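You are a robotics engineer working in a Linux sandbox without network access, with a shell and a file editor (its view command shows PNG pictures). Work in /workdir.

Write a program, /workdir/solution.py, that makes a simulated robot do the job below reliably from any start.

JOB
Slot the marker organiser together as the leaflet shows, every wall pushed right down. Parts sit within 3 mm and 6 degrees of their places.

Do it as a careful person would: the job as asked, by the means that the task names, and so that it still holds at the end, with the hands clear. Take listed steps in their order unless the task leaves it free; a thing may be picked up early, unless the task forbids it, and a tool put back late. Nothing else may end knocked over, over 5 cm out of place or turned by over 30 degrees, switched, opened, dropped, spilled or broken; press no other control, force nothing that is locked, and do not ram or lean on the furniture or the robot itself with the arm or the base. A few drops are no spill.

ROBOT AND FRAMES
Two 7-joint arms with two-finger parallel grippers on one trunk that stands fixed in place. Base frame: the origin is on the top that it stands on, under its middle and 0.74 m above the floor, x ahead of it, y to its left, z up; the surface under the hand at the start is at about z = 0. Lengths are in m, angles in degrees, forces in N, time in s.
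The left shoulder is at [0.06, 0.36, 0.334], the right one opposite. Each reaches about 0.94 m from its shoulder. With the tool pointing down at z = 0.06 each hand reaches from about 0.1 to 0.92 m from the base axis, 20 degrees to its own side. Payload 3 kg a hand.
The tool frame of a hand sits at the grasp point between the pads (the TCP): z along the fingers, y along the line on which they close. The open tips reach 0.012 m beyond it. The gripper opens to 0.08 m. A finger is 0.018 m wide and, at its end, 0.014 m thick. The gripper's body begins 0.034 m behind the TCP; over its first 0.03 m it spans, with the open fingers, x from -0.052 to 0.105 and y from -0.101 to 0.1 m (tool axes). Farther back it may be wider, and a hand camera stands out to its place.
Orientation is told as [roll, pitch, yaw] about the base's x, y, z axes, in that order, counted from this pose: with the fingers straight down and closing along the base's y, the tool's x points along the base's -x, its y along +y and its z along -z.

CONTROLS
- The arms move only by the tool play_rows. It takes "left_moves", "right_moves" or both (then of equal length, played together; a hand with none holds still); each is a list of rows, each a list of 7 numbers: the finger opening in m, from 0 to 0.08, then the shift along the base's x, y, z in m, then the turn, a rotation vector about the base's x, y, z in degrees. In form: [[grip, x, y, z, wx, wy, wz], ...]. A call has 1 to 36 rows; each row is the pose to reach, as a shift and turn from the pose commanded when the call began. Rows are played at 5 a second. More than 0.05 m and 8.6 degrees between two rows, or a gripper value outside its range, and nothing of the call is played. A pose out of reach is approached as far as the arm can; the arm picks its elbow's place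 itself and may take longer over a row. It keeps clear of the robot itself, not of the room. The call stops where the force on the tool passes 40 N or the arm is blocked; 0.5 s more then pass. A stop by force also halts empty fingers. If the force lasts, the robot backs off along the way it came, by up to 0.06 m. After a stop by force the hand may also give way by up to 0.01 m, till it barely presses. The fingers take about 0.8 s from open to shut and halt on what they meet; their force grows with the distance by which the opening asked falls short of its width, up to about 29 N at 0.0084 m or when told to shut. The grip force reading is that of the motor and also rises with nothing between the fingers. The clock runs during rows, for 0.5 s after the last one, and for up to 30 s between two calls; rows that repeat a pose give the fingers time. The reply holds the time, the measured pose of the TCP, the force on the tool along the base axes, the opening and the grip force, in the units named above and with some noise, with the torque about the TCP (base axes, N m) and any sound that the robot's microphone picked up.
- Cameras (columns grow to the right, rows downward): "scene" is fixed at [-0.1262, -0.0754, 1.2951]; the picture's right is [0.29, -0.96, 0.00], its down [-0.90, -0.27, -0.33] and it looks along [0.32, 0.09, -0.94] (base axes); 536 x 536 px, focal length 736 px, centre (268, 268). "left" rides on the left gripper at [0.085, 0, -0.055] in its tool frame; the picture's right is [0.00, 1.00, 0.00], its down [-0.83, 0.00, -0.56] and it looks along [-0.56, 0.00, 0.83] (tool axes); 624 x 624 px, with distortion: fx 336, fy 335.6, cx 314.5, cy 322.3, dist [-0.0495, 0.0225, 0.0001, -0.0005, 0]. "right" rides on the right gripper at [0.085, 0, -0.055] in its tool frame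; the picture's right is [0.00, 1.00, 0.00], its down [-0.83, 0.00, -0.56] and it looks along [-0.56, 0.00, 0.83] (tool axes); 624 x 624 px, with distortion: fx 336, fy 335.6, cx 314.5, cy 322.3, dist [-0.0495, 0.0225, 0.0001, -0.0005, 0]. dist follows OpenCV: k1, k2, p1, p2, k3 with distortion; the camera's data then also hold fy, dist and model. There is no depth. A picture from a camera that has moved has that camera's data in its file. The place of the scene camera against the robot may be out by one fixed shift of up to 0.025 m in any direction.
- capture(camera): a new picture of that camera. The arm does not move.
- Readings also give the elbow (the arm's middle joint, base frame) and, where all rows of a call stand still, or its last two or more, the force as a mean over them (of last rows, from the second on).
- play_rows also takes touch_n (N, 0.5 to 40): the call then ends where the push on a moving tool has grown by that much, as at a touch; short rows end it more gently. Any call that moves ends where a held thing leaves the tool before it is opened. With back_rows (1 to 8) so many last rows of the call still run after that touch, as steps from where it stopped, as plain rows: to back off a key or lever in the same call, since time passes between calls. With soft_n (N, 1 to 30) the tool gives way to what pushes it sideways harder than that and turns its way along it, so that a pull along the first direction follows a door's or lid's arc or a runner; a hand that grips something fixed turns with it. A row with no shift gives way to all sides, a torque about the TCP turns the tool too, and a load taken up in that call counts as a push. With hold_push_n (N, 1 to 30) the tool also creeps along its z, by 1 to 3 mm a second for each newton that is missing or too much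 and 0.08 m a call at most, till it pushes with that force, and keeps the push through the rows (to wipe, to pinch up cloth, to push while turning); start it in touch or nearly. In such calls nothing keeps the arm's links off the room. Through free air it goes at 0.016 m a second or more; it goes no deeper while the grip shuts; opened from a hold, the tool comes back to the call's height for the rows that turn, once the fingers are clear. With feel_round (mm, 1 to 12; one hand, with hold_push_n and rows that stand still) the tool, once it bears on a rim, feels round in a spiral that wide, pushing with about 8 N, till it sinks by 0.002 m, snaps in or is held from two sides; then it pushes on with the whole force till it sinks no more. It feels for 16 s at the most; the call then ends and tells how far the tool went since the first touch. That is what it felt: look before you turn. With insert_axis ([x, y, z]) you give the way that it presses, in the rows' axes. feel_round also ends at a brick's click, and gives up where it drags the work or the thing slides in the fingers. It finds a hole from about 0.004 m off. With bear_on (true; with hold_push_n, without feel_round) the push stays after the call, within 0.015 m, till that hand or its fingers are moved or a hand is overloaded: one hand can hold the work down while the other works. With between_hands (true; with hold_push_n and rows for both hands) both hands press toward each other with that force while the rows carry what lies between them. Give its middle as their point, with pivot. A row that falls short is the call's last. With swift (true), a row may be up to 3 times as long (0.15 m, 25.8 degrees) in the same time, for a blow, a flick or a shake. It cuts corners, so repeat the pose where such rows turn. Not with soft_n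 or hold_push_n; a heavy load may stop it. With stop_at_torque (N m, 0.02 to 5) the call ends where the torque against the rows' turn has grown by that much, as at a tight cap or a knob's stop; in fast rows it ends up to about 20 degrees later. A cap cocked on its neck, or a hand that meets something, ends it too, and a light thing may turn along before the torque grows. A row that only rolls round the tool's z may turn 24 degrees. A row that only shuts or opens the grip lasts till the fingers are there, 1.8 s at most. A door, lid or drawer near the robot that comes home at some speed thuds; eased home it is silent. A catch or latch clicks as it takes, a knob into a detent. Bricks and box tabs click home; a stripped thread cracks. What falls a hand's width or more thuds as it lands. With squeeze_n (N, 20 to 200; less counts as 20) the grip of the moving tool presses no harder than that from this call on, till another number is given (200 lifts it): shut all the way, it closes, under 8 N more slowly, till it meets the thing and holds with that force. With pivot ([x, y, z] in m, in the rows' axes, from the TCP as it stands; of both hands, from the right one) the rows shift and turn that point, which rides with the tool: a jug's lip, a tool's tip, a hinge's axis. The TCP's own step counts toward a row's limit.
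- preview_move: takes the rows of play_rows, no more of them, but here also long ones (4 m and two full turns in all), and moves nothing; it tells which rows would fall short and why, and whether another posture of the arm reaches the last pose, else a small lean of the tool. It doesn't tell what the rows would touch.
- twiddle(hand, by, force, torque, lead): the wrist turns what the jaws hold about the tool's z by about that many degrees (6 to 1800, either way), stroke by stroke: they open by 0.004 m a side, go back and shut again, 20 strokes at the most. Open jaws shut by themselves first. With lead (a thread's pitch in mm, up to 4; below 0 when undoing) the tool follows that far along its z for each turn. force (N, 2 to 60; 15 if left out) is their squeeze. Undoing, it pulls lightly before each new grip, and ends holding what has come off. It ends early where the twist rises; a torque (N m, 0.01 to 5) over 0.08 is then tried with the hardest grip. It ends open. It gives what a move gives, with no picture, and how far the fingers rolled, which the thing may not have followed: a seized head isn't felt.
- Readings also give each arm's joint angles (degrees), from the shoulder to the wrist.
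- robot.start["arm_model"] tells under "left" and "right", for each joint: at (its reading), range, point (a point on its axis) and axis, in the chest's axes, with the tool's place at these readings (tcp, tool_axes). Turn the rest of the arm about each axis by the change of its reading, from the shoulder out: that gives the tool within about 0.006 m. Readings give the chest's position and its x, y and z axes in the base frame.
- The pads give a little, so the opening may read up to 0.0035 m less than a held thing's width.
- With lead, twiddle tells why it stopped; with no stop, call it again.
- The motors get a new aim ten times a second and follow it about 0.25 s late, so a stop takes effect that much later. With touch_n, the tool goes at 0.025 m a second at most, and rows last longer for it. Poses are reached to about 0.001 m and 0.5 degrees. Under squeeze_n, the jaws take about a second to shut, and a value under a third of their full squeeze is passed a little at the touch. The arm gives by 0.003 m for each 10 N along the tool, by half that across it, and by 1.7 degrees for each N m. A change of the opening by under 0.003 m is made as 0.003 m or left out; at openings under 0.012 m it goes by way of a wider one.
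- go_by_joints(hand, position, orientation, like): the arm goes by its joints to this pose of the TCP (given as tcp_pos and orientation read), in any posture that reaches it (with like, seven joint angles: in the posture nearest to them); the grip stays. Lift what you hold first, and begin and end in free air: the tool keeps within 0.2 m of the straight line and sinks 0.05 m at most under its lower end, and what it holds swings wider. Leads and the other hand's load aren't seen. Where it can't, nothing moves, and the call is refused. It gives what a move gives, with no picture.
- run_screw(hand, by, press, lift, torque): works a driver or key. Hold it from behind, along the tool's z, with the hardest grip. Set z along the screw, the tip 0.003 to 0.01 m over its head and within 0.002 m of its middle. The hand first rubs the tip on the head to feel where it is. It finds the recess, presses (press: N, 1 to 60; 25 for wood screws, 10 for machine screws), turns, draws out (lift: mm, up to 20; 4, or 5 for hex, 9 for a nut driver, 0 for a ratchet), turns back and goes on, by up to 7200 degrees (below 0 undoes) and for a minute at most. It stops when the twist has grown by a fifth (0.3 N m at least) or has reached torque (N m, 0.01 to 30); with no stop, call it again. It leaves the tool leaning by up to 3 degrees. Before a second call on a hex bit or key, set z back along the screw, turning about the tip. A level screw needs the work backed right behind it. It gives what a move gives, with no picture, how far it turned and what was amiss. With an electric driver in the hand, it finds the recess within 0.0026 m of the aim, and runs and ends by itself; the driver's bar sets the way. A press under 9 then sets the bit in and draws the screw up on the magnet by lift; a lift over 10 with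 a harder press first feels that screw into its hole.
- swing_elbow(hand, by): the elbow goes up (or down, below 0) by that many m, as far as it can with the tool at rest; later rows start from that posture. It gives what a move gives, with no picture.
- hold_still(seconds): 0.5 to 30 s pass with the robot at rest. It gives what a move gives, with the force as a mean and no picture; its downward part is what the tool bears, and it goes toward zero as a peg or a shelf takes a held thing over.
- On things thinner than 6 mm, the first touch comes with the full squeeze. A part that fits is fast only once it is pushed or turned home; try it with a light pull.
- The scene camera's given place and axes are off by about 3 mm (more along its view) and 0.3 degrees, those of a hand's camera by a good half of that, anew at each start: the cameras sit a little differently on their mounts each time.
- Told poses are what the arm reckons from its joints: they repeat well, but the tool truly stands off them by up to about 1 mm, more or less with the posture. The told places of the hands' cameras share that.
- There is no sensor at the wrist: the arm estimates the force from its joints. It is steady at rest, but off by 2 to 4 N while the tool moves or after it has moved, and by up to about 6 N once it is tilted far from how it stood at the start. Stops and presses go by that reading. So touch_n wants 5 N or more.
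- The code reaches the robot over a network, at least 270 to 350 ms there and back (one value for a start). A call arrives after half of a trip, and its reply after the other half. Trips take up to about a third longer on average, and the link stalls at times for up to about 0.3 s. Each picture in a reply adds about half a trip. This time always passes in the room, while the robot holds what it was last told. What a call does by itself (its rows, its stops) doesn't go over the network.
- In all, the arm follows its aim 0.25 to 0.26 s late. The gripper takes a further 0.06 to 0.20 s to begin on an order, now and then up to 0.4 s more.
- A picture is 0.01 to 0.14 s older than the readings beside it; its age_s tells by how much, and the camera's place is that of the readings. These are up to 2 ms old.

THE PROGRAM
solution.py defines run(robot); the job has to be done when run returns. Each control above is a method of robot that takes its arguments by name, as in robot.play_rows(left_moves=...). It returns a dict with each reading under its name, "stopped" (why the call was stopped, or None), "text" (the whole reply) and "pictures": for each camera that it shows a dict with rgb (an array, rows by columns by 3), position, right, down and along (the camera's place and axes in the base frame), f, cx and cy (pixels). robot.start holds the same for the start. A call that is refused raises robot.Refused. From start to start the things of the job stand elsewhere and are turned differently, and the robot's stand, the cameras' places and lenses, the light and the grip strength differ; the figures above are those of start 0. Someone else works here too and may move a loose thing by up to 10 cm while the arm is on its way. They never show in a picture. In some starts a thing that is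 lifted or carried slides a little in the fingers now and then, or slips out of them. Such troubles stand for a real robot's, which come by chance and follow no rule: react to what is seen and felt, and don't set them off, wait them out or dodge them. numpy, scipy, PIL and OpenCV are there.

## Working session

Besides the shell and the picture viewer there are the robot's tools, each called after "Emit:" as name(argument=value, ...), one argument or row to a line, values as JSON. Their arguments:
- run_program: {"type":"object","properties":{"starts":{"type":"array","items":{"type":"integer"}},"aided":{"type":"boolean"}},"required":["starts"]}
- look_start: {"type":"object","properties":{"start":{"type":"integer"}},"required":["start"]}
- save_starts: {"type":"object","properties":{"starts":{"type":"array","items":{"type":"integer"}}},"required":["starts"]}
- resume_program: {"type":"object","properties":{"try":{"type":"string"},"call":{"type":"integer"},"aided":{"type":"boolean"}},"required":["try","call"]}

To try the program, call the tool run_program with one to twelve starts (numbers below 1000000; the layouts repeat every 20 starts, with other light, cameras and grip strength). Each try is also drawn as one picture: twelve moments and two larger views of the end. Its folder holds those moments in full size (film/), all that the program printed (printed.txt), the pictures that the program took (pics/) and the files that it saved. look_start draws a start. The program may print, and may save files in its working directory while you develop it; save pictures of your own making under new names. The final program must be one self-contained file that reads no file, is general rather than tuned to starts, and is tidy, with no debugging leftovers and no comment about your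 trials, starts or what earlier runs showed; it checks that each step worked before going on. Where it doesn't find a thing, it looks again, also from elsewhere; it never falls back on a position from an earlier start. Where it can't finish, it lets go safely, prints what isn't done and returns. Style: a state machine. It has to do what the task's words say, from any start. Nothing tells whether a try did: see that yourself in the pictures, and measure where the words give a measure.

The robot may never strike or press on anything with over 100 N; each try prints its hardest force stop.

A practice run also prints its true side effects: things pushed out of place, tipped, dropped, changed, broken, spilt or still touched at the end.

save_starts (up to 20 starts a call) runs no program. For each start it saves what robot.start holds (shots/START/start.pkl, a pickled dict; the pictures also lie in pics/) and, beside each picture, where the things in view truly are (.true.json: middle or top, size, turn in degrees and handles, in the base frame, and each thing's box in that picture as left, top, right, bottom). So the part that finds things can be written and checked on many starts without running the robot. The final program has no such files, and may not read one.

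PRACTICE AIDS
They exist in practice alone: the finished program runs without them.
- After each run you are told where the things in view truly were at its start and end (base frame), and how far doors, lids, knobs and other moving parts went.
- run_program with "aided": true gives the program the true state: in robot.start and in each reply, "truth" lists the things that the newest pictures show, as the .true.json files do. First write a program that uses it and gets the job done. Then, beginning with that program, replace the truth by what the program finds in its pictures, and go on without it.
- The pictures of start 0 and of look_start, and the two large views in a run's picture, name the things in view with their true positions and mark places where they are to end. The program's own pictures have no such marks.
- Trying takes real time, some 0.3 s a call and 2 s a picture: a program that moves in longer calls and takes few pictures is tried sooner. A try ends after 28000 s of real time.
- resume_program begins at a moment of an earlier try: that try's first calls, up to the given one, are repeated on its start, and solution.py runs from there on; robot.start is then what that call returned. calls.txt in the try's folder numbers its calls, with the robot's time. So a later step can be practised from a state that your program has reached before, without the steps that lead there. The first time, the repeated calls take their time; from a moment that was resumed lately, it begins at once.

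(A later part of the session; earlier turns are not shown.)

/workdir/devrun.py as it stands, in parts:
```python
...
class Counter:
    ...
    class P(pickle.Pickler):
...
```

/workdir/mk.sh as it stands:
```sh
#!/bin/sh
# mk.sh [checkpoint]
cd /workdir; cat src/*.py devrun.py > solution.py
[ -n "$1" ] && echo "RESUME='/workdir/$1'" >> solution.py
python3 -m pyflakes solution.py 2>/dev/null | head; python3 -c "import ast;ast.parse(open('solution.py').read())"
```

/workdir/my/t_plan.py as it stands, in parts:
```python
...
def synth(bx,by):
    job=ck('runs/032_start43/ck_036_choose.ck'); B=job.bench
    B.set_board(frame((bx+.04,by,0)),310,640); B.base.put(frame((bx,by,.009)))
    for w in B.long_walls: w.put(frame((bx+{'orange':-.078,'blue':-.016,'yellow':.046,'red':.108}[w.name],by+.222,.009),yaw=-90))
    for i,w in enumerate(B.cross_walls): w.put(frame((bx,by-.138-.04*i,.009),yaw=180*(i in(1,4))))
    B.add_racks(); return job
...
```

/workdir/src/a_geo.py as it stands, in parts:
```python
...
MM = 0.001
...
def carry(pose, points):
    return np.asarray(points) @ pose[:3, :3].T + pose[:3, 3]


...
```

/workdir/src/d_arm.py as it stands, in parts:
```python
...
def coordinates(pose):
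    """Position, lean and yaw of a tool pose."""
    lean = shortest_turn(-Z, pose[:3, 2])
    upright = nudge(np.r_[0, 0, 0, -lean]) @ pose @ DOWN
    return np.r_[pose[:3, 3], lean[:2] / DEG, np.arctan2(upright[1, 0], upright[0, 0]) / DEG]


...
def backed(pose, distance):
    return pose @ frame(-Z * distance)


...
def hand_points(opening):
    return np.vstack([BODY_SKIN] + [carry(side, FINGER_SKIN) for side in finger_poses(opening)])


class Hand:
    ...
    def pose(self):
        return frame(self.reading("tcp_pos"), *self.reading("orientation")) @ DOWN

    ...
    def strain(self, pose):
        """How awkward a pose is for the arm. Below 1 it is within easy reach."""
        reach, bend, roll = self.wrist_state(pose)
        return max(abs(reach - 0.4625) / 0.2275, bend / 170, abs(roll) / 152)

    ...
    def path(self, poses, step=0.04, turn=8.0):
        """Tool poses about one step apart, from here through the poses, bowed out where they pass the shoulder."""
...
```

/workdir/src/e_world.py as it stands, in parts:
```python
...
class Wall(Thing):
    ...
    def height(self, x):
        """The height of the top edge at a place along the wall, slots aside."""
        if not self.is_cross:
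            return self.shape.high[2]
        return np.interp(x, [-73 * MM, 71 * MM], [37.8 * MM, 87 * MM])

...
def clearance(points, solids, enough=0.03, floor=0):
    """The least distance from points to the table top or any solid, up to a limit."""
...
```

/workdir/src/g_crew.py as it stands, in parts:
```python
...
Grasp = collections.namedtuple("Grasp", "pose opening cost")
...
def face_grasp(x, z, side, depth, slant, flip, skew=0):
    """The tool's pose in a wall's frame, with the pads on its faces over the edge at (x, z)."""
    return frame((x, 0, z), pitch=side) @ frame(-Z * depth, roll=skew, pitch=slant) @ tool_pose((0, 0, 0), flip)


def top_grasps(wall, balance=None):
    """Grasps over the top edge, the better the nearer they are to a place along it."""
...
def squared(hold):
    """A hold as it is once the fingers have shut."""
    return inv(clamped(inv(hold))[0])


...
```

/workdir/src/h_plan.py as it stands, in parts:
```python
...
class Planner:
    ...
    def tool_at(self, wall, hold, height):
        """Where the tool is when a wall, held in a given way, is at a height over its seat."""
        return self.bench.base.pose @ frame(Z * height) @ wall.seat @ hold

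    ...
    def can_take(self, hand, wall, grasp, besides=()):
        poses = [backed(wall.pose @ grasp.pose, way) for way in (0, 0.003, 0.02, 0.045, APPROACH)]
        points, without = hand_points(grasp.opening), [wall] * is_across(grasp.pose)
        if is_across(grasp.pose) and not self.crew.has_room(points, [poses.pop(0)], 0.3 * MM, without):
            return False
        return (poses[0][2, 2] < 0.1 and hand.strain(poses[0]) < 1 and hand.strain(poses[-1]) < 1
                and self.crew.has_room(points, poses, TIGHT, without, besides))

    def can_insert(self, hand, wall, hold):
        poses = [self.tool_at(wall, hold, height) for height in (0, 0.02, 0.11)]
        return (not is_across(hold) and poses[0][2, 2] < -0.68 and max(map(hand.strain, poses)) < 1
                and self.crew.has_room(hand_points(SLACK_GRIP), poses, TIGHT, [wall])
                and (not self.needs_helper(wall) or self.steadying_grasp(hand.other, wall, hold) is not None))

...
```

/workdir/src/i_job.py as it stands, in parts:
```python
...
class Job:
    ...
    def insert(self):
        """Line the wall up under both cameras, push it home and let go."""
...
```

```bash
cd /workdir; cat > my/t_p2.py <<'E'
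import sys; sys.path.insert(0,'/workdir'); sys.path.insert(0,'/workdir/my')
from t_plan import *
job=synth(.315,.15); B=job.bench; P=job.planner; L,R=job.crew.hands
for k in (2,3):
  for w in B.long_walls[:k]: w.host,w.local=B.base,w.seat
  w=B.long_walls[k]; print(w.name, w.pose[:3,3])
  for H in (L,R):
    for g in top_grasps(w):
        v=coordinates(g.pose); d=(w.height(v[0])-v[2])*1000
        if d>3 or H.strain(w.pose@g.pose)>1 or abs(v[4])>23: continue
        ct=P.can_take(H,w,g); ci=[bool(P.can_insert(H,w,squared(way@g.pose))) for way in w.ways_round]
        if ct: print(H.side,round(v[0]*1000),round(v[4]),round(v[5]),'take',ct,'ins',ci,'strain',round(H.strain(w.pose@g.pose),2),[round(H.strain(P.tool_at(w,way@g.pose,0)),2) for way in w.ways_round])
E
python3 my/t_p2.py
```

```text
orange [0.24 0.37 0.01]
yellow [0.36 0.37 0.01]
left 0 -22 0 take True ins [False, False] strain 0.9 [np.float64(1.01), np.float64(1.05)]
left 0 -22 180 take True ins [False, False] strain 0.9 [np.float64(0.84), np.float64(1.05)]
left 0 22 0 take True ins [False, False] strain 0.91 [np.float64(1.05), np.float64(0.84)]
left 18 -22 0 take True ins [False, False] strain 0.91 [np.float64(1.01), np.float64(1.01)]
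left 18 -22 180 take True ins [False, False] strain 0.91 [np.float64(0.9), np.float64(1.01)]
left 18 22 0 take True ins [False, False] strain 0.9 [np.float64(1.1), np.float64(0.77)]
left -18 -22 0 take True ins [False, False] strain 0.89 [np.float64(1.0), np.float64(1.1)]
left -18 -22 180 take True ins [False, False] strain 0.89 [np.float64(0.77), np.float64(1.1)]
left 54 22 0 take True ins [False, False] strain 0.87 [np.float64(1.18), np.float64(0.64)]
left -54 -22 0 take True ins [False, False] strain 0.84 [np.float64(1.0), np.float64(1.18)]
left -54 -22 180 take True ins [False, False] strain 0.84 [np.float64(0.64), np.float64(1.18)]
left -54 -11 0 take True ins [False, False] strain 0.95 [np.float64(1.04), np.float64(1.25)]
left -54 -11 180 take True ins [False, False] strain 0.95 [np.float64(0.81), np.float64(1.25)]
left -78 -22 0 take True ins [False, False] strain 0.8 [np.float64(0.99), np.float64(1.23)]
left -78 -22 180 take True ins [True, False] strain 0.8 [np.float64(0.55), np.float64(1.23)]
left -78 -11 0 take True ins [False, False] strain 0.91 [np.float64(1.04), np.float64(1.3)]
left -78 -11 180 take True ins [True, False] strain 0.91 [np.float64(0.72), np.float64(1.3)]
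right 0 11 180 take True ins [False, False] strain 0.93 [np.float64(0.99), np.float64(0.14)]
right -18 22 180 take True ins [False, False] strain 0.89 [np.float64(0.98), np.float64(0.15)]
```

```bash
cd /workdir; cat > my/t_p2.py <<'E'
import sys; sys.path.insert(0,'/workdir'); sys.path.insert(0,'/workdir/my')
from t_plan import *
job=synth(.315,.15); B=job.bench; P=job.planner; L,R=job.crew.hands
for w in B.long_walls[:3]: w.host,w.local=B.base,w.seat
w=B.long_walls[3]
for x in (54,78):
  g=Grasp(face_grasp(x*MM,w.height(0),0,2*MM,0,180),0.014,0)
  for way in (0,0.003,0.02,0.045,0.07):
    p=backed(w.pose@g.pose,way); pts=carry(p,hand_points(g.opening))
    print(x,way,p[:3,3],round(R.strain(p),2),[(t.name,round(clearance(pts,[(t.pose,t.shape)])*1000,1)) for t in B.things+[B.board,B.leaflet] if clearance(pts,[(t.pose,t.shape)])<0.01])
E
python3 my/t_p2.py
```

```text
54 0 [0.36 0.32 0.06] 0.86 [('blue', np.float64(0.0)), ('red', np.float64(4.0)), ('yellow', np.float64(5.0))]
54 0.003 [0.36 0.32 0.06] 0.86 [('blue', np.float64(0.0)), ('red', np.float64(5.0)), ('yellow', np.float64(5.0))]
54 0.02 [0.36 0.32 0.08] 0.85 [('blue', np.float64(6.0)), ('yellow', np.float64(7.8))]
54 0.045 [0.36 0.32 0.1 ] 0.84 []
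54 0.07 [0.36 0.32 0.13] 0.84 []
78 0 [0.36 0.29 0.06] 0.76 [('blue', np.float64(0.0)), ('red', np.float64(4.0)), ('yellow', np.float64(5.0))]
78 0.003 [0.36 0.29 0.06] 0.76 [('blue', np.float64(0.0)), ('red', np.float64(5.0)), ('yellow', np.float64(5.0))]
78 0.02 [0.36 0.29 0.08] 0.75 [('blue', np.float64(6.0)), ('yellow', np.float64(7.8))]
78 0.045 [0.36 0.29 0.1 ] 0.75 []
78 0.07 [0.36 0.29 0.13] 0.74 []
```

```bash
cd /workdir; ./mk.sh; df -h /workdir | tail -1; du -sh runs
```

```text
/dev/vda        252G  3.9G   78G   5% /
2.4G	runs
```

Emit:
run_program(
  starts=[43],
  aided=true,
)

```text
start 43: the program ran to its end; ended at 1405 s after 682 calls; force stops 0; side effects: none; picture: runs/033_start43/film.png
truly, at the start (base frame, m): yellow long wall middle [0.361, 0.172, 0.034], turned -90.0 degrees; orange long wall middle [0.237, 0.172, 0.041], turned -90.0 degrees; red long wall middle [0.423, 0.172, 0.048], turned -90.0 degrees; blue long wall middle [0.299, 0.172, 0.055], turned -90.0 degrees; sloping cross wall middle [0.315, -0.188, 0.052], turned 0.0 degrees; sloping cross wall middle [0.315, -0.228, 0.052], turned -180.0 degrees; sloping cross wall middle [0.315, -0.268, 0.052], turned 0.0 degrees; sloping cross wall middle [0.315, -0.308, 0.052], turned 0.0 degrees; sloping cross wall middle [0.315, -0.348, 0.052], turned -180.0 degrees; organiser leaflet middle [0.629, 0.07, 0.133], turned -91.0 degrees; organiser work board middle [0.355, -0.05, 0.012], turned -90.0 degrees; grooved organiser base middle [0.315, -0.05, 0.019], turned -90.0 degrees
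truly, at the end (base frame, m): yellow long wall middle [0.254, -0.051, 0.046], turned -89.0 degrees; orange long wall middle [0.294, -0.051, 0.053], turned -89.0 degrees; red long wall middle [0.333, -0.05, 0.059], turned -89.0 degrees; blue long wall middle [0.372, -0.05, 0.066], turned -89.0 degrees; sloping cross wall middle [0.314, -0.051, 0.082], turned 0.0 degrees; sloping cross wall middle [0.316, -0.228, 0.052], turned -180.0 degrees; sloping cross wall middle [0.316, -0.268, 0.052], turned 0.0 degrees; sloping cross wall middle [0.316, -0.308, 0.052], turned 0.0 degrees; sloping cross wall middle [0.316, -0.348, 0.052], turned -180.0 degrees
Not done: the blue is leaning.
Not done: the red is leaning.
Not done: the orange is leaning.
Not done: the yellow is leaning.
Not done: the cross wall is not right down.
Not done: the cross wall is not in the base.
Not done: the cross wall is not in the base.
Not done: the cross wall is not in the base.
Not done: the cross wall is not in the base.
 Rb Lr Ro Ry Ly* Rc Lb* Lb* Lc* Lb* [489 choose: there is no way to take the cross wall] recover look_again [517 choose: there is no way to take the cross wall] recover look_again [545 choose: there is no way to take the cross wall] recover look_again [572 choose: there is no way to take the cross wall] recover look_again [600 choose: there is no way to take the cross wall] recover look_again [627 choose: there is no way to take the cross wall] recover look_again [655 choose: there is no way to take the cross wall] recover look_again [682 choose: there is no way to take the cross wall] recover
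```

```bash
cd /workdir; grep -v -e preview -e ' cap ' runs/033_start43/log.txt | grep -e '==' -e measure -e '!!' -e swing -e go_by | cut -c1-250 | head -130
```

```text
== survey 0
3 l swing_elbow t=6.0 [0.4497, 0.42, 0.5795] [0.1, -0.2, -99.9] F [-1.3, 1.1, -0.4] w 0.08 [10, -27, -13, 108, -6, 98, -102]  
17 l swing_elbow t=37.7 [0.3915, 0.1841, 0.3912] [-1.2, 0.9, -50.1] F [-1.7, 0.2, -0.4] w 0.08 [8, -34, 16, 141, 10, 74, -31]  
31 l swing_elbow t=65.1 [0.3337, -0.271, 0.2887] [-0.2, 7.8, -90.2] F [-1.5, 2.9, -0.5] w 0.08 [44, 36, 33, 77, -21, 80, -12]  
38 l swing_elbow t=78.2 [0.4503, 0.4204, 0.5799] [0.1, 0.0, -99.9] F [0.4, 1.0, -1.4] w 0.08 [20, -28, -20, 108, -9, 98, -99]  
59 r swing_elbow t=119.7 [0.4499, -0.4204, 0.5801] [0.1, -0.2, 99.9] F [-0.7, 0.4, -1.0] w 0.08 [19, -28, -19, 108, -9, 99, -100]  
== choose 59
== pick 60 right blue [0.0,0.0,80.0,0.0,0.0,-0.0]
== bring 66
   measure [314.8,-49.0,9.2,-0.0,-0.0,0.0]  sup 0.8
== insert 70
   measure [315.1,-49.6,9.2,-0.0,-0.0,0.0]  sup 0.74 held [0.6,0.6,32.6,0.4,-0.3,0.1] 0.72
   measure [314.6,-49.3,9.1,-0.0,-0.0,0.0]  sup 0.75 held [0.0,0.6,13.9,-0.0,0.2,0.1] 0.71
   measure [315.7,-49.6,8.9,-0.0,-0.0,0.3]  sup 0.76 held [-0.6,0.1,1.1,-0.3,-0.2,-0.2] 0.66
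   measure [314.7,-50.0,8.9,0.0,-0.0,0.1] b[-0.1,0.0,0.7,-0.3,-0.3,-0.1] sup 0.75
== choose 96
101 l swing_elbow t=201.8 [0.4501, 0.4204, 0.5798] [-0.1, 0.0, -100.0] F [-0.1, 2.2, -0.4] w 0.08 [-4, -26, -4, 108, -2, 98, -107]  
== pick 102 left red [0.0,0.0,70.0,0.0,0.0,180.0]
== bring 108
   measure [315.2,-51.0,9.2,0.0,-0.0,0.0] b[-0.0,0.0,0.5,-0.1,-0.2,-0.1] sup 0.73
== insert 112
   measure [315.4,-50.5,9.2,0.0,-0.0,0.2] b[0.1,-0.0,0.9,-0.2,-0.4,-0.1] sup 0.67 held [-0.1,0.4,33.1,0.1,-0.1,-0.0] 0.71
   measure [315.2,-50.6,9.1,0.0,-0.0,0.2] b[0.2,0.0,0.9,-0.2,-0.4,-0.1] sup 0.66 held [-0.3,0.1,13.6,0.1,0.3,-0.1] 0.65
   measure [315.5,-50.4,8.9,0.0,0.0,0.2] b[-0.1,-0.1,-0.9,-0.7,-0.1,-0.0] sup 0.63 held [0.1,0.3,0.4,-0.0,-0.1,-0.0] 0.61
   measure [315.0,-50.4,9.1,0.0,-0.0,0.1] b[0.0,0.0,0.9,-0.2,-0.3,-0.1] r[0.0,0.0,-0.0,-0.1,0.0,0.0] sup 0.66
== choose 137
139 l swing_elbow t=256.5 [0.3965, 0.1983, 0.3825] [0.1, -0.2, -95.0] F [0.3, -0.2, -1.5] w 0.014 [9, -34, 15, 143, 9, 70, -77]  
== pick 143 right orange [0.0,0.0,61.0,0.0,0.0,0.0]
145 r swing_elbow t=269.5 [0.3434, -0.1234, 0.3596] [0.1, -0.2, 95.2] F [1.2, 0.2, -0.7] w 0.0144 [23, -34, 15, 146, 9, 67, -64]  
147 r swing_elbow t=274.0 [0.2361, 0.1722, 0.1396] [0.0, 0.0, 89.7] F [0.4, -0.2, 0.5] w 0.0144 [48, 20, 23, 125, -13, 37, -9]  
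== bring 151
   measure [315.1,-49.7,9.1,0.0,-0.0,0.1] b[-0.0,0.0,0.6,-0.1,-0.3,-0.1] r[-0.1,0.0,0.1,-0.2,-0.0,0.0] sup 0.68
== insert 155
   measure [316.1,-49.5,9.3,0.0,-0.0,0.2] b[-0.0,0.0,0.6,-0.2,-0.2,-0.0] r[-0.1,0.1,-0.2,-0.4,0.0,0.1] sup 0.66 held [-0.2,1.2,32.6,0.0,0.1,0.0] 0.7
   measure [316.1,-49.5,9.2,0.0,-0.0,0.2] b[-0.0,0.0,0.6,-0.1,-0.1,-0.0] r[-0.1,0.1,-0.1,-0.4,0.0,0.1] sup 0.64 held [-0.3,0.2,13.9,0.0,0.1,-0.0] 0.52
   measure [316.2,-49.3,9.1,0.0,-0.0,0.2] b[0.0,0.0,0.3,0.0,-0.1,-0.0] r[-0.2,0.0,0.2,-0.5,-0.0,0.0] sup 0.64 held [-0.1,-0.0,0.1,-0.2,-0.1,0.1] 0.55
   measure [315.1,-49.9,9.0,0.0,-0.0,0.2] b[0.1,0.0,0.6,-0.1,-0.3,-0.1] r[0.0,0.0,-0.2,-0.1,0.0,0.1] o[0.0,0.1,-0.2,0.3,0.0,0.0] sup 0.66
== choose 179
182 r swing_elbow t=323.4 [0.4509, -0.4195, 0.5796] [0.1, 0.3, 100.0] F [-0.3, 0.2, -0.2] w 0.0134 [18, -28, -18, 108, -9, 98, -100]  
== pick 185 right yellow [0.0,0.0,47.0,0.0,0.0,-0.0]
== bring 191
   measure [314.9,-49.5,9.1,0.0,-0.0,0.2] b[-0.0,-0.0,0.4,0.2,-0.2,-0.0] r[-0.0,-0.0,-0.1,-0.1,0.0,0.0] o[-0.0,-0.0,0.0,0.4,-0.0,-0.0] sup 0.65
== insert 195
   measure [315.9,-49.6,9.3,0.0,-0.0,0.1] b[-0.0,-0.1,0.4,-0.1,-0.2,-0.1] r[-0.1,-0.0,-0.4,-0.2,0.1,0.0] o[-0.1,-0.0,-0.3,0.1,0.0,0.0] sup 0.61 held [-0.2,0.8,32.7,0.0,-0.2,-0.1] 0.74
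   measure [316.0,-49.2,9.4,0.0,-0.0,0.2] b[-0.0,-0.1,0.4,-0.1,-0.1,-0.1] r[-0.0,0.0,-0.6,-0.2,0.1,0.0] o[-0.1,-0.0,-0.2,0.0,0.1,0.0] sup 0.58 held [0.1,-0.0,13.9,-0.0,0.4,0.4] 0.7
   measure [316.3,-49.3,9.2,0.0,-0.0,0.0] b[-0.0,-0.1,0.2,-0.2,-0.1,-0.1] r[0.0,0.0,-0.6,-0.2,0.1,0.0] o[-0.1,-0.0,0.1,-0.1,-0.0,0.0] sup 0.56 held [1.0,-0.0,3.3,-0.4,-2.4,0.1] 0.66
   measure [315.4,-49.4,9.5,0.0,-0.0,0.1] b[-0.0,-0.1,0.5,-0.0,-0.2,-0.1] r[-0.1,-0.0,-0.7,-0.1,0.0,0.1] o[-0.1,-0.0,-0.4,0.1,-0.0,0.0] y[0.4,0.1,3.2,-0.3,-2.1,0.0] sup 0.61
== choose 218
221 r swing_elbow t=387.6 [0.4495, -0.4199, 0.58] [0.1, 0.2, 100.1] F [-0.4, 0.0, 0.1] w 0.0134 [2, -26, -8, 108, -4, 98, -105]  
== pick 224 left yellow [54.0,0.0,45.0,0.0,0.0,180.0]
226 l swing_elbow t=398.2 [0.3528, 0.2103, 0.3607] [0.1, 1.1, -94.8] F [-1.2, 1.9, -1.0] w 0.0139 [19, -42, 7, 152, 4, 70, -72]  
   measure [315.5,-50.9,8.8,-0.0,0.0,0.1] b[0.2,-0.1,-0.5,-0.5,0.1,-0.0] r[0.0,-0.0,0.3,0.1,-0.1,-0.0] o[0.0,-0.0,0.1,0.6,-0.0,-0.0] y[0.1,0.0,2.8,0.0,-2.0,-0.0] sup 0.57
== insert 231
   measure [315.8,-50.8,9.3,-0.0,0.0,0.1] b[-0.0,-0.0,-0.1,-0.2,-0.1,-0.0] r[0.1,-0.0,-0.3,-0.2,-0.0,-0.0] o[0.1,-0.0,-0.7,-0.1,0.1,-0.0] sup 0.58 held [0.4,0.5,2.4,0.3,-1.9,0.0] 0.63
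   measure [316.4,-50.7,8.9,0.0,0.0,0.2] b[-0.0,-0.0,-0.1,-0.3,-0.1,-0.0] r[0.0,-0.0,-0.3,-0.3,-0.0,0.0] o[0.1,-0.0,-0.8,-0.2,0.1,-0.0] sup 0.57 held [0.5,0.5,-1.3,-0.0,-0.3,-0.2] 0.64
   measure [315.7,-50.3,9.1,-0.0,0.0,0.0] b[0.1,-0.0,-1.0,-0.2,0.1,-0.1] r[0.0,-0.0,-0.1,-0.1,-0.1,0.0] o[0.0,-0.0,-0.1,0.2,-0.0,-0.0] y[-0.0,0.0,-0.6,-0.2,-0.2,-0.0] sup 0.6
== choose 251
== pick 256 right cross wall [40.0,0.0,72.4,0.0,0.0,0.0]
259 r swing_elbow t=455.6 [0.355, -0.1879, 0.1499] [0.1, -0.1, -0.2] F [-0.4, 0.7, 0.1] w 0.0142 [11, -15, 22, 166, 12, 28, 22]  
== bring 263
265 r swing_elbow t=464.2 [0.3538, -0.1673, 0.2019] [-0.4, -0.2, -0.2] F [0.6, -0.1, -0.8] w 0.0038 [12, -23, 24, 163, 14, 39, 24]  
   measure [315.2,-49.1,9.1,0.0,-0.0,0.1] b[-0.1,0.0,0.6,-0.1,-0.3,-0.1] r[0.0,-0.0,0.1,-0.1,0.1,0.0] o[0.0,-0.0,0.1,0.3,0.1,0.0] y[0.0,0.0,0.1,-0.0,0.0,-0.0] sup 0.7
== insert 267
   measure [314.6,-49.8,9.3,0.0,-0.0,0.1] b[-0.1,-0.0,0.6,-0.2,-0.2,-0.1] r[0.1,0.0,-0.2,-0.1,0.1,0.0] o[0.1,-0.0,-0.1,0.2,0.1,0.0] y[0.1,0.0,-0.1,-0.0,0.1,0.0] sup 0.66 held [1.8,-0.4,106.4,0.2,-0.0,-0.4] 0.62
   measure [314.8,-50.1,9.2,0.0,-0.0,0.1] b[-0.1,-0.0,0.6,-0.1,-0.2,-0.1] r[0.1,0.0,-0.1,-0.1,0.1,0.1] o[0.1,-0.0,-0.0,0.2,0.1,0.0] y[0.1,0.0,-0.1,-0.1,0.1,0.0] sup 0.65 held [-0.3,0.4,88.9,0.2,-0.1,0.1] 0.63
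   measure [315.2,-49.6,8.7,-0.0,-0.0,0.2] b[-0.0,0.0,-0.0,-3.1,0.0,0.0] r[0.0,-0.0,0.3,-2.6,0.0,0.1] o[0.0,0.1,0.3,-2.4,0.0,0.0] y[0.0,0.1,-0.1,-2.3,0.0,-0.0] sup 0.66 held [2.5,0.1,10.8,0.1,-0.2,0.1] 0.54
   measure [315.1,-49.2,9.0,-0.0,-0.0,0.2] b[0.0,-0.1,0.0,-3.4,0.0,0.0] r[0.0,0.0,0.1,-2.5,0.0,0.0] o[0.0,0.0,0.1,-2.4,0.0,0.0] y[0.1,0.0,0.1,-2.3,0.0,-0.0] c[-1.3,0.0,12.2,0.1,2.3,-0.0] sup 0.7
== choose 349
352 r swing_elbow t=606.7 [0.4502, -0.4198, 0.5803] [-0.2, -0.1, 99.8] F [0.2, -0.3, 0.1] w 0.0139 [-7, -26, -1, 108, 0, 98, -108]  
354 l swing_elbow t=610.9 [0.394, 0.2067, 0.2882] [-56.2, 36.0, 21.7] F [2.2, 1.3, -2.7] w 0.08 [21, -26, -21, 162, 65, 63, 1]  
356 l swing_elbow t=615.0 [0.4135, 0.2804, 0.3891] [-41.1, -5.0, -5.8] F [1.6, 0.5, -1.9] w 0.08 [7, -36, -12, 149, 36, 73, -23]  
358 l swing_elbow t=618.8 [0.4329, 0.3544, 0.4902] [-11.1, -16.1, -54.8] F [0.8, 0.3, -2.1] w 0.08 [12, -34, -15, 128, 11, 85, -59]  
360 l swing_elbow t=622.6 [0.4497, 0.4198, 0.5798] [-0.1, -0.2, -99.8] F [-0.6, 1.7, -2.7] w 0.08 [19, -28, -19, 108, -9, 99, -99]  
== pick 361 left blue [-18.0,0.0,80.0,0.0,0.0,180.0]
   measure [315.2,-50.5,9.0,0.0,-0.0,0.1] b[0.0,-0.0,-0.0,-3.2,0.1,-0.1] r[0.0,-0.0,-0.0,-2.3,0.0,0.0] o[0.0,-0.0,0.0,-2.3,0.0,0.0] y[0.0,0.0,0.0,-2.2,0.0,-0.0] c[-0.2,-0.1,12.7,0.1,2.3,0.0] sup 0.71
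== insert 367
   measure [315.4,-50.2,9.3,0.0,-0.0,0.0] r[-0.0,-0.0,-0.3,-2.2,-0.1,-0.0] o[-0.1,-0.0,-0.3,-1.9,-0.1,0.0] y[-0.1,-0.0,-0.2,-1.8,-0.0,-0.0] c[-0.3,-0.1,12.3,0.1,2.2,-0.0] sup 0.64 held [0.1,-0.5,-0.3,-3.6,-0.0,-0.1] 0.69
   measure [315.2,-50.0,9.3,0.0,-0.0,0.1] r[-0.0,0.0,-0.4,-2.2,-0.1,-0.0] o[-0.0,-0.0,-0.4,-1.9,-0.0,-0.0] y[-0.1,0.0,-0.4,-1.9,-0.1,-0.0] c[-0.1,-0.1,12.5,-0.0,2.3,0.0] sup 0.63 held [0.1,0.1,-0.4,-2.6,-0.2,-0.2] 0.72
   measure [315.1,-49.9,8.9,0.0,-0.0,0.1] b[0.0,-0.1,-0.1,-3.0,0.0,-0.1] r[-0.0,0.0,-0.2,-2.4,-0.0,0.0] o[-0.0,0.0,-0.2,-2.2,-0.0,-0.0] y[-0.0,0.0,-0.2,-2.2,-0.0,-0.0] c[-0.1,-0.1,13.0,0.1,2.3,0.0] sup 0.67
== choose 384
387 l swing_elbow t=663.6 [0.4503, 0.4203, 0.5798] [-0.2, 0.4, -99.7] F [-0.3, 1.2, -2.0] w 0.0145 [15, -27, -17, 108, -8, 98, -100]  
== pick 390 left blue [18.0,0.0,80.0,0.0,0.0,180.0]
   measure [315.4,-50.5,9.0,0.0,-0.0,0.1] b[0.0,-0.0,0.1,-3.0,0.0,-0.1] r[-0.0,-0.0,-0.0,-2.4,-0.0,0.0] o[0.0,-0.0,-0.0,-2.2,-0.0,0.0] y[0.0,0.0,-0.0,-2.2,0.0,-0.0] c[-0.1,-0.0,13.2,0.0,2.4,0.0] sup 0.71
== insert 396
   measure [315.2,-50.2,9.2,0.0,0.0,0.2] r[-0.0,0.0,-0.3,-2.2,-0.0,0.0] o[0.0,0.0,-0.4,-2.0,-0.1,-0.0] y[-0.0,-0.0,-0.5,-2.4,-0.1,-0.0] c[-0.0,0.0,13.3,0.0,2.5,0.0] sup 0.62 held [-0.2,-0.7,-0.1,-3.0,0.0,0.1] 0.73
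   measure [315.4,-50.1,9.1,-0.0,-0.0,0.2] r[-0.0,0.0,-0.3,-1.6,-0.0,0.0] o[0.0,0.0,-0.4,-1.9,-0.0,-0.0] y[-0.0,-0.0,-0.4,-2.3,-0.1,-0.0] c[-0.4,-0.0,14.3,0.0,4.1,-0.0] sup 0.63 held [-0.2,-0.5,-0.2,-2.0,0.0,0.1] 0.74
   measure [315.0,-49.9,9.0,0.0,-0.0,0.2] b[0.0,-0.1,-0.2,-1.8,-0.0,-0.0] r[-0.1,0.0,-0.3,-1.6,-0.1,-0.0] o[-0.0,-0.0,-0.3,-1.9,-0.0,-0.0] y[-0.0,0.0,-0.2,-1.9,-0.0,-0.0] c[-0.1,-0.0,14.5,0.0,4.0,0.0] sup 0.67
== choose 413
== pick 418 left cross wall [-40.0,0.0,38.1,0.0,0.0,0.0]
420 l swing_elbow t=716.3 [0.3617, 0.1711, 0.354] [-1.2, 1.7, -47.1] F [-0.3, 0.9, -0.4] w 0.014 [26, -34, 6, 148, 4, 69, -19]  
   measure [315.3,-50.5,9.0,0.0,-0.0,0.2] b[-0.0,-0.0,-0.0,-1.7,-0.0,0.0] r[0.0,-0.0,0.1,-1.7,0.0,0.0] o[0.0,0.0,0.2,-2.0,-0.0,0.0] y[0.0,0.0,0.2,-2.0,-0.0,-0.0] c[-0.1,-0.1,14.5,0.0,4.0,0.0] sup 0.77
== insert 425
   measure [315.5,-49.9,9.3,0.0,-0.0,0.4] b[-0.0,-0.1,-0.3,-1.9,-0.1,0.0] r[-0.0,0.0,-0.3,-1.9,-0.0,-0.0] o[-0.0,0.1,0.1,-2.4,-0.0,-0.0] y[-0.1,0.1,0.2,-2.5,-0.1,-0.0] sup 0.69 held [-0.3,-0.6,13.8,-0.1,3.8,0.0] 0.49
   measure [317.8,-50.5,9.3,0.0,-0.0,0.4] b[0.1,-0.0,-0.9,-7.4,-1.8,0.0] r[-0.0,0.1,-0.2,-6.3,-0.1,-0.0] o[-0.0,0.1,0.2,-6.9,-0.0,0.0] y[-0.0,0.2,0.3,-6.9,-0.0,0.0] sup 0.67 held [-5.2,-0.6,2.5,-0.1,1.9,-0.1] 0.37
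   measure [316.7,-50.4,9.1,-0.0,-0.0,0.5] b[0.3,-0.1,-0.9,-7.2,-1.5,0.0] r[-0.1,0.0,-0.1,-6.4,-0.1,-0.0] o[-0.1,0.0,-0.0,-6.5,-0.1,-0.0] y[-0.1,0.1,0.0,-6.3,-0.1,-0.0] c[-1.4,-0.1,6.5,0.3,-1.3,0.0] sup 0.67
== choose 454
457 l swing_elbow t=780.0 [0.4497, 0.4199, 0.5799] [0.0, -0.3, -99.8] F [-0.2, 2.3, -1.4] w 0.0145 [18, -28, -19, 108, -8, 98, -100]  
== pick 460 left blue [54.0,0.0,80.0,0.0,0.0,180.0]
   measure [316.8,-51.4,9.1,-0.0,-0.0,0.4] b[0.0,-0.1,-1.0,-7.4,-1.5,-0.0] r[0.0,-0.0,-0.1,-6.4,0.1,0.0] o[0.1,-0.0,-0.3,-6.4,0.0,0.0] y[0.1,-0.0,-0.3,-6.5,0.0,0.0] c[-0.0,-0.1,7.3,0.1,-1.3,0.0] sup 0.64
== insert 466
   measure [316.7,-51.5,8.9,-0.0,-0.0,0.5] r[-0.0,-0.0,-0.4,-6.5,-0.0,-0.0] o[0.0,-0.0,-0.6,-6.6,-0.0,0.0] y[-0.0,-0.0,-0.5,-7.0,-0.0,-0.0] c[-0.1,-0.0,7.7,0.0,-1.3,-0.0] sup 0.59 held [0.5,-0.8,-0.4,-7.7,-0.2,-0.1] 0.69
   measure [316.5,-51.2,9.0,-0.0,-0.0,0.5] r[-0.0,-0.0,-0.4,-6.0,-0.0,-0.0] o[0.0,-0.0,-0.4,-6.1,-0.0,0.0] y[-0.0,-0.1,-0.5,-6.7,-0.0,-0.0] c[-0.1,-0.0,7.9,0.0,-1.3,-0.0] sup 0.59 held [0.1,-0.6,-0.3,-6.8,-0.1,-0.1] 0.69
   measure [316.3,-50.9,8.9,0.0,-0.0,0.5] b[0.1,-0.1,-0.2,-6.6,-0.0,-0.0] r[-0.0,-0.0,-0.4,-6.1,-0.0,-0.0] o[-0.0,-0.0,-0.4,-6.2,-0.0,0.0] y[0.0,-0.0,-0.4,-6.3,-0.0,0.0] c[-0.1,-0.1,8.6,0.1,-1.2,0.0] sup 0.65
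== choose 484
487 l swing_elbow t=825.1 [0.4499, 0.4196, 0.5796] [-0.1, 0.0, -100.0] F [-1.3, 1.5, -1.2] w 0.0145 [16, -27, -17, 108, -8, 98, -101]  
!! there is no way to take the cross wall
== recover 489
== look_again 489
495 l swing_elbow t=871.1 [0.3151, 0.0149, 0.2744] [-0.1, -17.0, -49.9] F [2.2, 0.1, -1.1] w 0.0798 [32, -25, 24, 157, 17, 30, -8]  
503 l swing_elbow t=885.4 [0.4101, 0.1617, 0.4232] [-0.4, 6.2, -95.0] F [-1.5, 0.4, -1.0] w 0.0798 [8, -28, 20, 131, 4, 78, -70]  
510 r swing_elbow t=900.2 [0.3753, -0.0503, 0.2706] [-0.2, 3.2, 10.2] F [0.7, -0.1, 0.1] w 0.08 [28, -13, 15, 141, 6, 54, 30]  
517 r swing_elbow t=912.5 [0.4496, -0.4201, 0.58] [0.0, 0.1, 99.8] F [0.0, 1.5, 0.4] w 0.08 [9, -27, -12, 108, -6, 98, -103]  
== choose 517
!! there is no way to take the cross wall
== recover 517
== look_again 517
523 l swing_elbow t=953.8 [0.3155, 0.015, 0.2745] [0.0, -16.8, -50.1] F [1.3, 2.7, -0.2] w 0.0798 [28, -25, 28, 157, 20, 30, -11]  
529 l swing_elbow t=964.3 [0.3709, -0.0962, 0.2667] [-0.2, 13.3, -89.9] F [-1.5, 2.3, -0.8] w 0.0798 [16, 15, 45, 112, -18, 70, -21]  
532 l swing_elbow t=969.0 [0.4102, 0.162, 0.4232] [-0.3, 6.7, -94.9] F [0.6, 1.2, 0.9] w 0.0798 [17, -27, 12, 131, 0, 78, -66]  
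545 r swing_elbow t=994.8 [0.4501, -0.4198, 0.5797] [-0.1, -0.1, 99.6] F [0.9, 0.6, -0.1] w 0.08 [15, -27, -17, 108, -8, 98, -100]  
== choose 545
!! there is no way to take the cross wall
== recover 545
== look_again 545
551 l swing_elbow t=1036.4 [0.3156, 0.0147, 0.2745] [0.4, -17.0, -50.2] F [-0.2, 1.2, -1.5] w 0.0798 [46, -23, 9, 157, 4, 29, 1]  
560 l swing_elbow t=1053.6 [0.4503, 0.4201, 0.58] [0.2, 0.1, -99.8] F [-0.8, 0.3, -1.3] w 0.0798 [-3, -26, -4, 108, -2, 97, -107]  
572 r swing_elbow t=1076.6 [0.4491, -0.4203, 0.5799] [0.0, -0.2, 100.1] F [0.4, 1.2, 0.0] w 0.08 [-8, -26, -1, 108, 0, 98, -108]  
== choose 572
!! there is no way to take the cross wall
== recover 572
```

View /workdir/runs/033_start43/film.png

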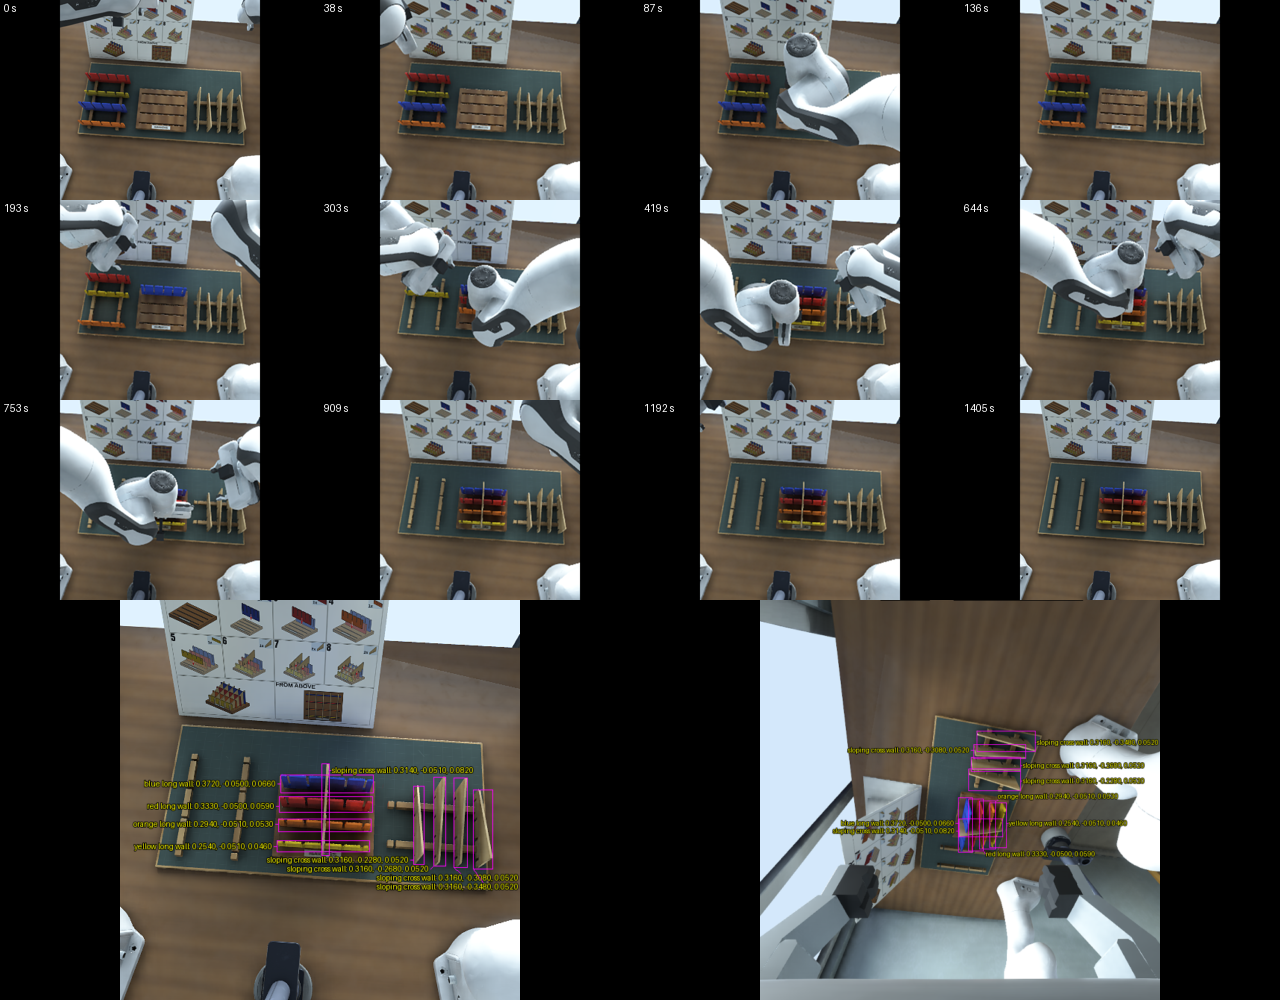

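```bash
cd /workdir; ls -l --time-style=full-iso runs/033_start43/ck_000* runs/033_start43/log.txt solution.py | cut -c30-; awk '$1>=272 && $1<=349' runs/033_start43/log.txt | grep -v preview | cut -c1-170 | sed 's/\[[-0-9, ]*\]  *$//' 
```

```text
780 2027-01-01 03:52:34.980348383 +0000 runs/033_start43/ck_000_survey.ck
171 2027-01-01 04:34:17.784690144 +0000 runs/033_start43/log.txt
528 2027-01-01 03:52:16.473142836 +0000 solution.py
272 cap left
273 r 2 t=477.7 [0.3539, -0.0498, 0.1913] [0.2, -0.1, 0.3] F [0.0, 0.1, -0.1] w 0.0038 
274 cap right
275 cap left
276 r 1 t=482.0 [0.3553, -0.0505, 0.1878] [0.2, -0.1, 0.3] F [0.8, 1.1, 0.7] w 0.0038 
277 r 2 t=483.3 [0.3539, -0.0494, 0.1838] [-0.3, -0.2, 0.2] F [-0.8, 0.7, -0.1] w 0.0038 
278 r 2 t=484.6 [0.3543, -0.05, 0.1817] [0.0, 0.0, 0.2] F [-0.3, 0.6, 2.9] w 0.0038 
279 r 2 t=485.8 [0.3548, -0.0499, 0.1801] [0.0, -0.1, 0.2] F [-0.1, 0.0, 4.6] w 0.0038 
280 r 2 t=487.1 [0.3548, -0.0497, 0.1793] [0.0, -0.2, 0.2] F [0.3, -0.3, 5.6] w 0.0038 
281 r 2 t=488.3 [0.3552, -0.0495, 0.1783] [0.0, -0.3, 0.2] F [0.9, -0.6, 6.8] w 0.0038 
282 r 2 t=489.6 [0.3551, -0.0494, 0.1776] [0.0, -0.3, 0.3] F [0.6, -0.1, 8.1] w 0.0038 
283 r 12 t=492.9 [0.3551, -0.0496, 0.1768] [0.0, -0.3, 0.3] F [0.0, -0.1, 7.8] w 0.0038 
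284 r 2 t=494.1 [0.3552, -0.0491, 0.1763] [0.0, -0.4, 0.3] F [-0.2, 0.0, 9.0] w 0.0038 
285 r 2 t=495.4 [0.3556, -0.0498, 0.175] [0.1, -0.4, 0.3] F [-0.3, 1.3, 10.1] w 0.0038 
286 r 12 t=498.7 [0.3553, -0.0496, 0.1738] [0.1, -0.3, 0.3] F [-0.3, 0.1, 7.4] w 0.0038 
287 r 2 t=500.0 [0.3553, -0.0492, 0.1734] [0.0, -0.3, 0.2] F [-0.6, -0.3, 8.9] w 0.0038 
288 r 12 t=503.2 [0.355, -0.0496, 0.1727] [0.0, -0.3, 0.2] F [0.5, -0.5, 7.5] w 0.0038 
289 r 2 t=504.5 [0.3552, -0.0494, 0.1722] [0.0, -0.4, 0.2] F [0.0, -0.6, 9.5] w 0.0038 
290 r 2 t=505.8 [0.3558, -0.0495, 0.1715] [0.1, -0.5, 0.2] F [0.4, -0.2, 10.1] w 0.0038 
291 r 12 t=509.0 [0.3549, -0.0498, 0.1694] [0.1, -0.4, 0.2] F [1.1, 0.9, 5.7] w 0.0038 
292 r 2 t=510.3 [0.355, -0.0494, 0.1677] [0.2, -0.2, 0.3] F [0.2, 0.8, 5.9] w 0.0038 
293 r 1 t=511.3 [0.3546, -0.0494, 0.1677] [0.0, -0.1, 0.3] F [0.8, 0.5, 2.5] w 0.0038 
294 l 33 t=518.9 [0.375, 0.1314, 0.1376] [-0.3, 85.0, 90.0] F [3.8, 1.4, -5.3] w 0.0301 
295 l 6 t=520.9 [0.3737, 0.0326, 0.0984] [0.3, 85.0, 90.4] F [3.4, 2.2, -5.8] w 0.0301 
296 l 1 t=522.2 [0.3742, 0.033, 0.0986] [0.5, 84.9, 90.6] F [5.3, 2.3, -5.6] w 0.0085 
297 r 2 t=523.4 [0.3543, -0.0495, 0.1648] [0.0, 0.2, 0.3] F [-0.8, 0.8, 6.5] w 0.0038 
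298 r 2 t=524.7 [0.3546, -0.05, 0.1641] [0.1, 0.2, 0.3] F [-1.7, 1.7, 7.4] w 0.0038 
299 r 2 t=525.9 [0.3548, -0.0494, 0.1628] [0.0, 0.2, 0.3] F [-1.8, 1.0, 8.3] w 0.0038 
300 r 2 t=527.2 [0.3553, -0.0498, 0.1619] [0.1, 0.2, 0.3] F [-1.8, 1.9, 9.2] w 0.0038 
301 r 2 t=528.4 [0.3555, -0.0498, 0.1606] [0.1, 0.2, 0.3] F [-0.8, 1.8, 9.6] w 0.0038 
302 r 2 t=529.7 [0.3551, -0.0497, 0.1594] [0.1, 0.0, 0.3] F [0.6, 1.6, 9.4] w 0.0038 
303 r 12 t=533.0 [0.3552, -0.0499, 0.1579] [0.1, 0.0, 0.3] F [0.2, -0.1, 8.7] w 0.0038 
304 r 2 t=534.2 [0.3553, -0.0494, 0.1572] [0.0, 0.0, 0.3] F [0.7, -0.6, 10.1] w 0.0038 
305 r 2 t=535.5 [0.3552, -0.0496, 0.1561] [0.2, 0.0, 0.3] F [0.4, 0.7, 10.2] w 0.0038 
306 r 2 t=536.8 [0.3552, -0.0496, 0.1535] [0.0, 0.0, 0.2] F [0.4, 0.1, 6.7] w 0.0038 
307 r 2 t=538.0 [0.3553, -0.0496, 0.1524] [0.0, 0.1, 0.2] F [0.9, 0.6, 7.4] w 0.0038 
308 r 2 t=539.4 [0.3555, -0.0497, 0.1506] [0.0, 0.2, 0.2] F [1.6, 0.0, 7.9] w 0.0038 
309 r 2 t=540.6 [0.3555, -0.0501, 0.1498] [0.1, 0.2, 0.2] F [1.2, 0.8, 9.2] w 0.0038 
310 r 2 t=541.9 [0.3558, -0.0497, 0.1482] [0.2, 0.3, 0.2] F [1.6, 0.4, 9.8] w 0.0038 
311 r 2 t=543.1 [0.3558, -0.0496, 0.1469] [0.1, 0.3, 0.2] F [1.1, 0.3, 9.2] w 0.0038 
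312 r 2 t=544.4 [0.356, -0.0496, 0.1449] [0.0, 0.3, 0.3] F [0.5, -0.9, 9.8] w 0.0038 
313 r 2 t=545.6 [0.356, -0.0495, 0.1443] [0.1, 0.2, 0.3] F [0.5, -0.1, 10.1] w 0.0038 
314 r 12 t=548.9 [0.356, -0.0496, 0.1427] [0.2, 0.2, 0.2] F [2.0, 1.3, 5.7] w 0.0038 
315 r 2 t=550.2 [0.3563, -0.0495, 0.1423] [0.1, 0.3, 0.3] F [0.9, 0.9, 9.2] w 0.0038 
316 r 2 t=551.5 [0.3563, -0.0497, 0.141] [0.2, 0.2, 0.2] F [1.9, 1.1, 9.5] w 0.0038 
317 r 2 t=552.7 [0.3565, -0.0497, 0.1392] [0.1, 0.3, 0.2] F [1.0, 0.5, 9.1] w 0.0038 
318 r 2 t=554.0 [0.3562, -0.0494, 0.1365] [0.0, 0.2, 0.2] F [0.5, 0.3, 6.8] w 0.0038 
319 r 2 t=555.3 [0.3568, -0.0495, 0.1352] [0.1, 0.5, 0.2] F [-0.9, 0.6, 7.7] w 0.0038 
320 r 2 t=556.6 [0.3562, -0.0493, 0.1339] [0.0, 0.4, 0.2] F [0.3, -0.9, 8.0] w 0.0038 
321 r 2 t=557.8 [0.3566, -0.0496, 0.1333] [0.1, 0.4, 0.2] F [0.7, -0.4, 8.8] w 0.0038 
322 r 2 t=559.0 [0.3567, -0.0494, 0.1313] [0.1, 0.6, 0.3] F [0.3, 0.0, 9.6] w 0.0038 
323 r 2 t=560.3 [0.3566, -0.0498, 0.1299] [0.1, 0.5, 0.3] F [1.2, 0.7, 10.0] w 0.0038 
324 r 2 t=561.6 [0.3571, -0.0496, 0.1284] [0.1, 0.5, 0.2] F [1.7, 0.9, 9.3] w 0.0038 
325 r 2 t=562.9 [0.3569, -0.0497, 0.1272] [0.1, 0.5, 0.2] F [1.7, 1.3, 8.8] w 0.0038 
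326 r 2 t=564.1 [0.3574, -0.0498, 0.1249] [0.1, 0.6, 0.2] F [0.8, 1.4, 9.1] w 0.0038 
327 r 2 t=565.4 [0.3562, -0.0496, 0.1218] [0.0, 0.4, 0.2] F [-0.4, 0.5, 4.0] w 0.0038 
328 r 2 t=566.6 [0.3565, -0.0498, 0.1209] [0.1, 0.1, 0.2] F [-2.8, 0.6, 10.1] w 0.0038 
329 r 12 t=569.9 [0.3573, -0.0497, 0.1183] [0.1, 0.1, 0.2] F [1.7, 2.3, 5.7] w 0.0038 
330 r 2 t=571.2 [0.3574, -0.0497, 0.1177] [0.1, 0.1, 0.3] F [0.9, 1.6, 8.3] w 0.0038 
331 r 2 t=572.4 [0.3574, -0.0494, 0.1165] [0.1, 0.0, 0.3] F [1.2, 1.3, 9.1] w 0.0038 
332 r 1 t=573.5 [0.3574, -0.0495, 0.1165] [0.1, 0.0, 0.3] F [2.0, 2.0, 6.3] w 0.0038 
333 l 1 t=574.8 [0.374, 0.033, 0.098] [0.0, 84.9, 90.0] F [2.9, 0.8, -4.8] w 0.0296 
334 l 6 t=576.9 [0.3746, 0.1329, 0.1375] [0.2, 84.9, 90.3] F [4.3, 1.3, -5.8] w 0.0296 
335 l 2 t=578.6 [0.3741, 0.1326, 0.1871] [0.3, 85.1, 90.5] F [3.5, 0.0, -4.0] w 0.08 
336 r 2 t=579.9 [0.3571, -0.0499, 0.1145] [0.1, -0.3, 0.3] F [0.1, 0.7, 8.0] w 0.0038 
337 r 2 t=581.1 [0.3568, -0.0497, 0.1136] [0.1, -0.4, 0.3] F [-0.6, -0.6, 12.8] w 0.0038 
338 r 2 t=582.4 [0.3567, -0.0497, 0.1136] [0.1, -0.4, 0.3] F [-1.0, -1.4, 14.3] w 0.0038 
339 r 12 t=585.7 [0.3568, -0.0495, 0.1132] [0.1, -0.4, 0.3] F [-0.8, -0.7, 15.1] w 0.0038 
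340 r 2 t=586.9 [0.3568, -0.0494, 0.1131] [0.1, -0.4, 0.3] F [-2.4, -2.2, 21.3] w 0.0038 
341 r 2 t=588.2 [0.3569, -0.0493, 0.1129] [0.1, -0.4, 0.3] F [-3.2, -0.3, 23.1] w 0.0038 
342 r 12 t=591.4 [0.357, -0.0494, 0.1124] [0.1, -0.4, 0.3] F [-2.0, 0.7, 20.6] w 0.0038 
343 r 1 t=592.5 [0.357, -0.0494, 0.1124] [0.1, -0.4, 0.3] F [2.6, 2.5, 5.4] w 0.0038 
344 cap right
345 cap left
346 r 1 t=596.3 [0.3566, -0.0496, 0.1124] [0.1, -0.3, 0.3] F [0.3, 0.5, 1.2] w 0.0139 
347 r 2 t=597.7 [0.3552, -0.0511, 0.1794] [0.1, 0.2, 0.2] F [-0.4, 0.1, 0.0] w 0.0139 
348 cap right
349 cap left
```

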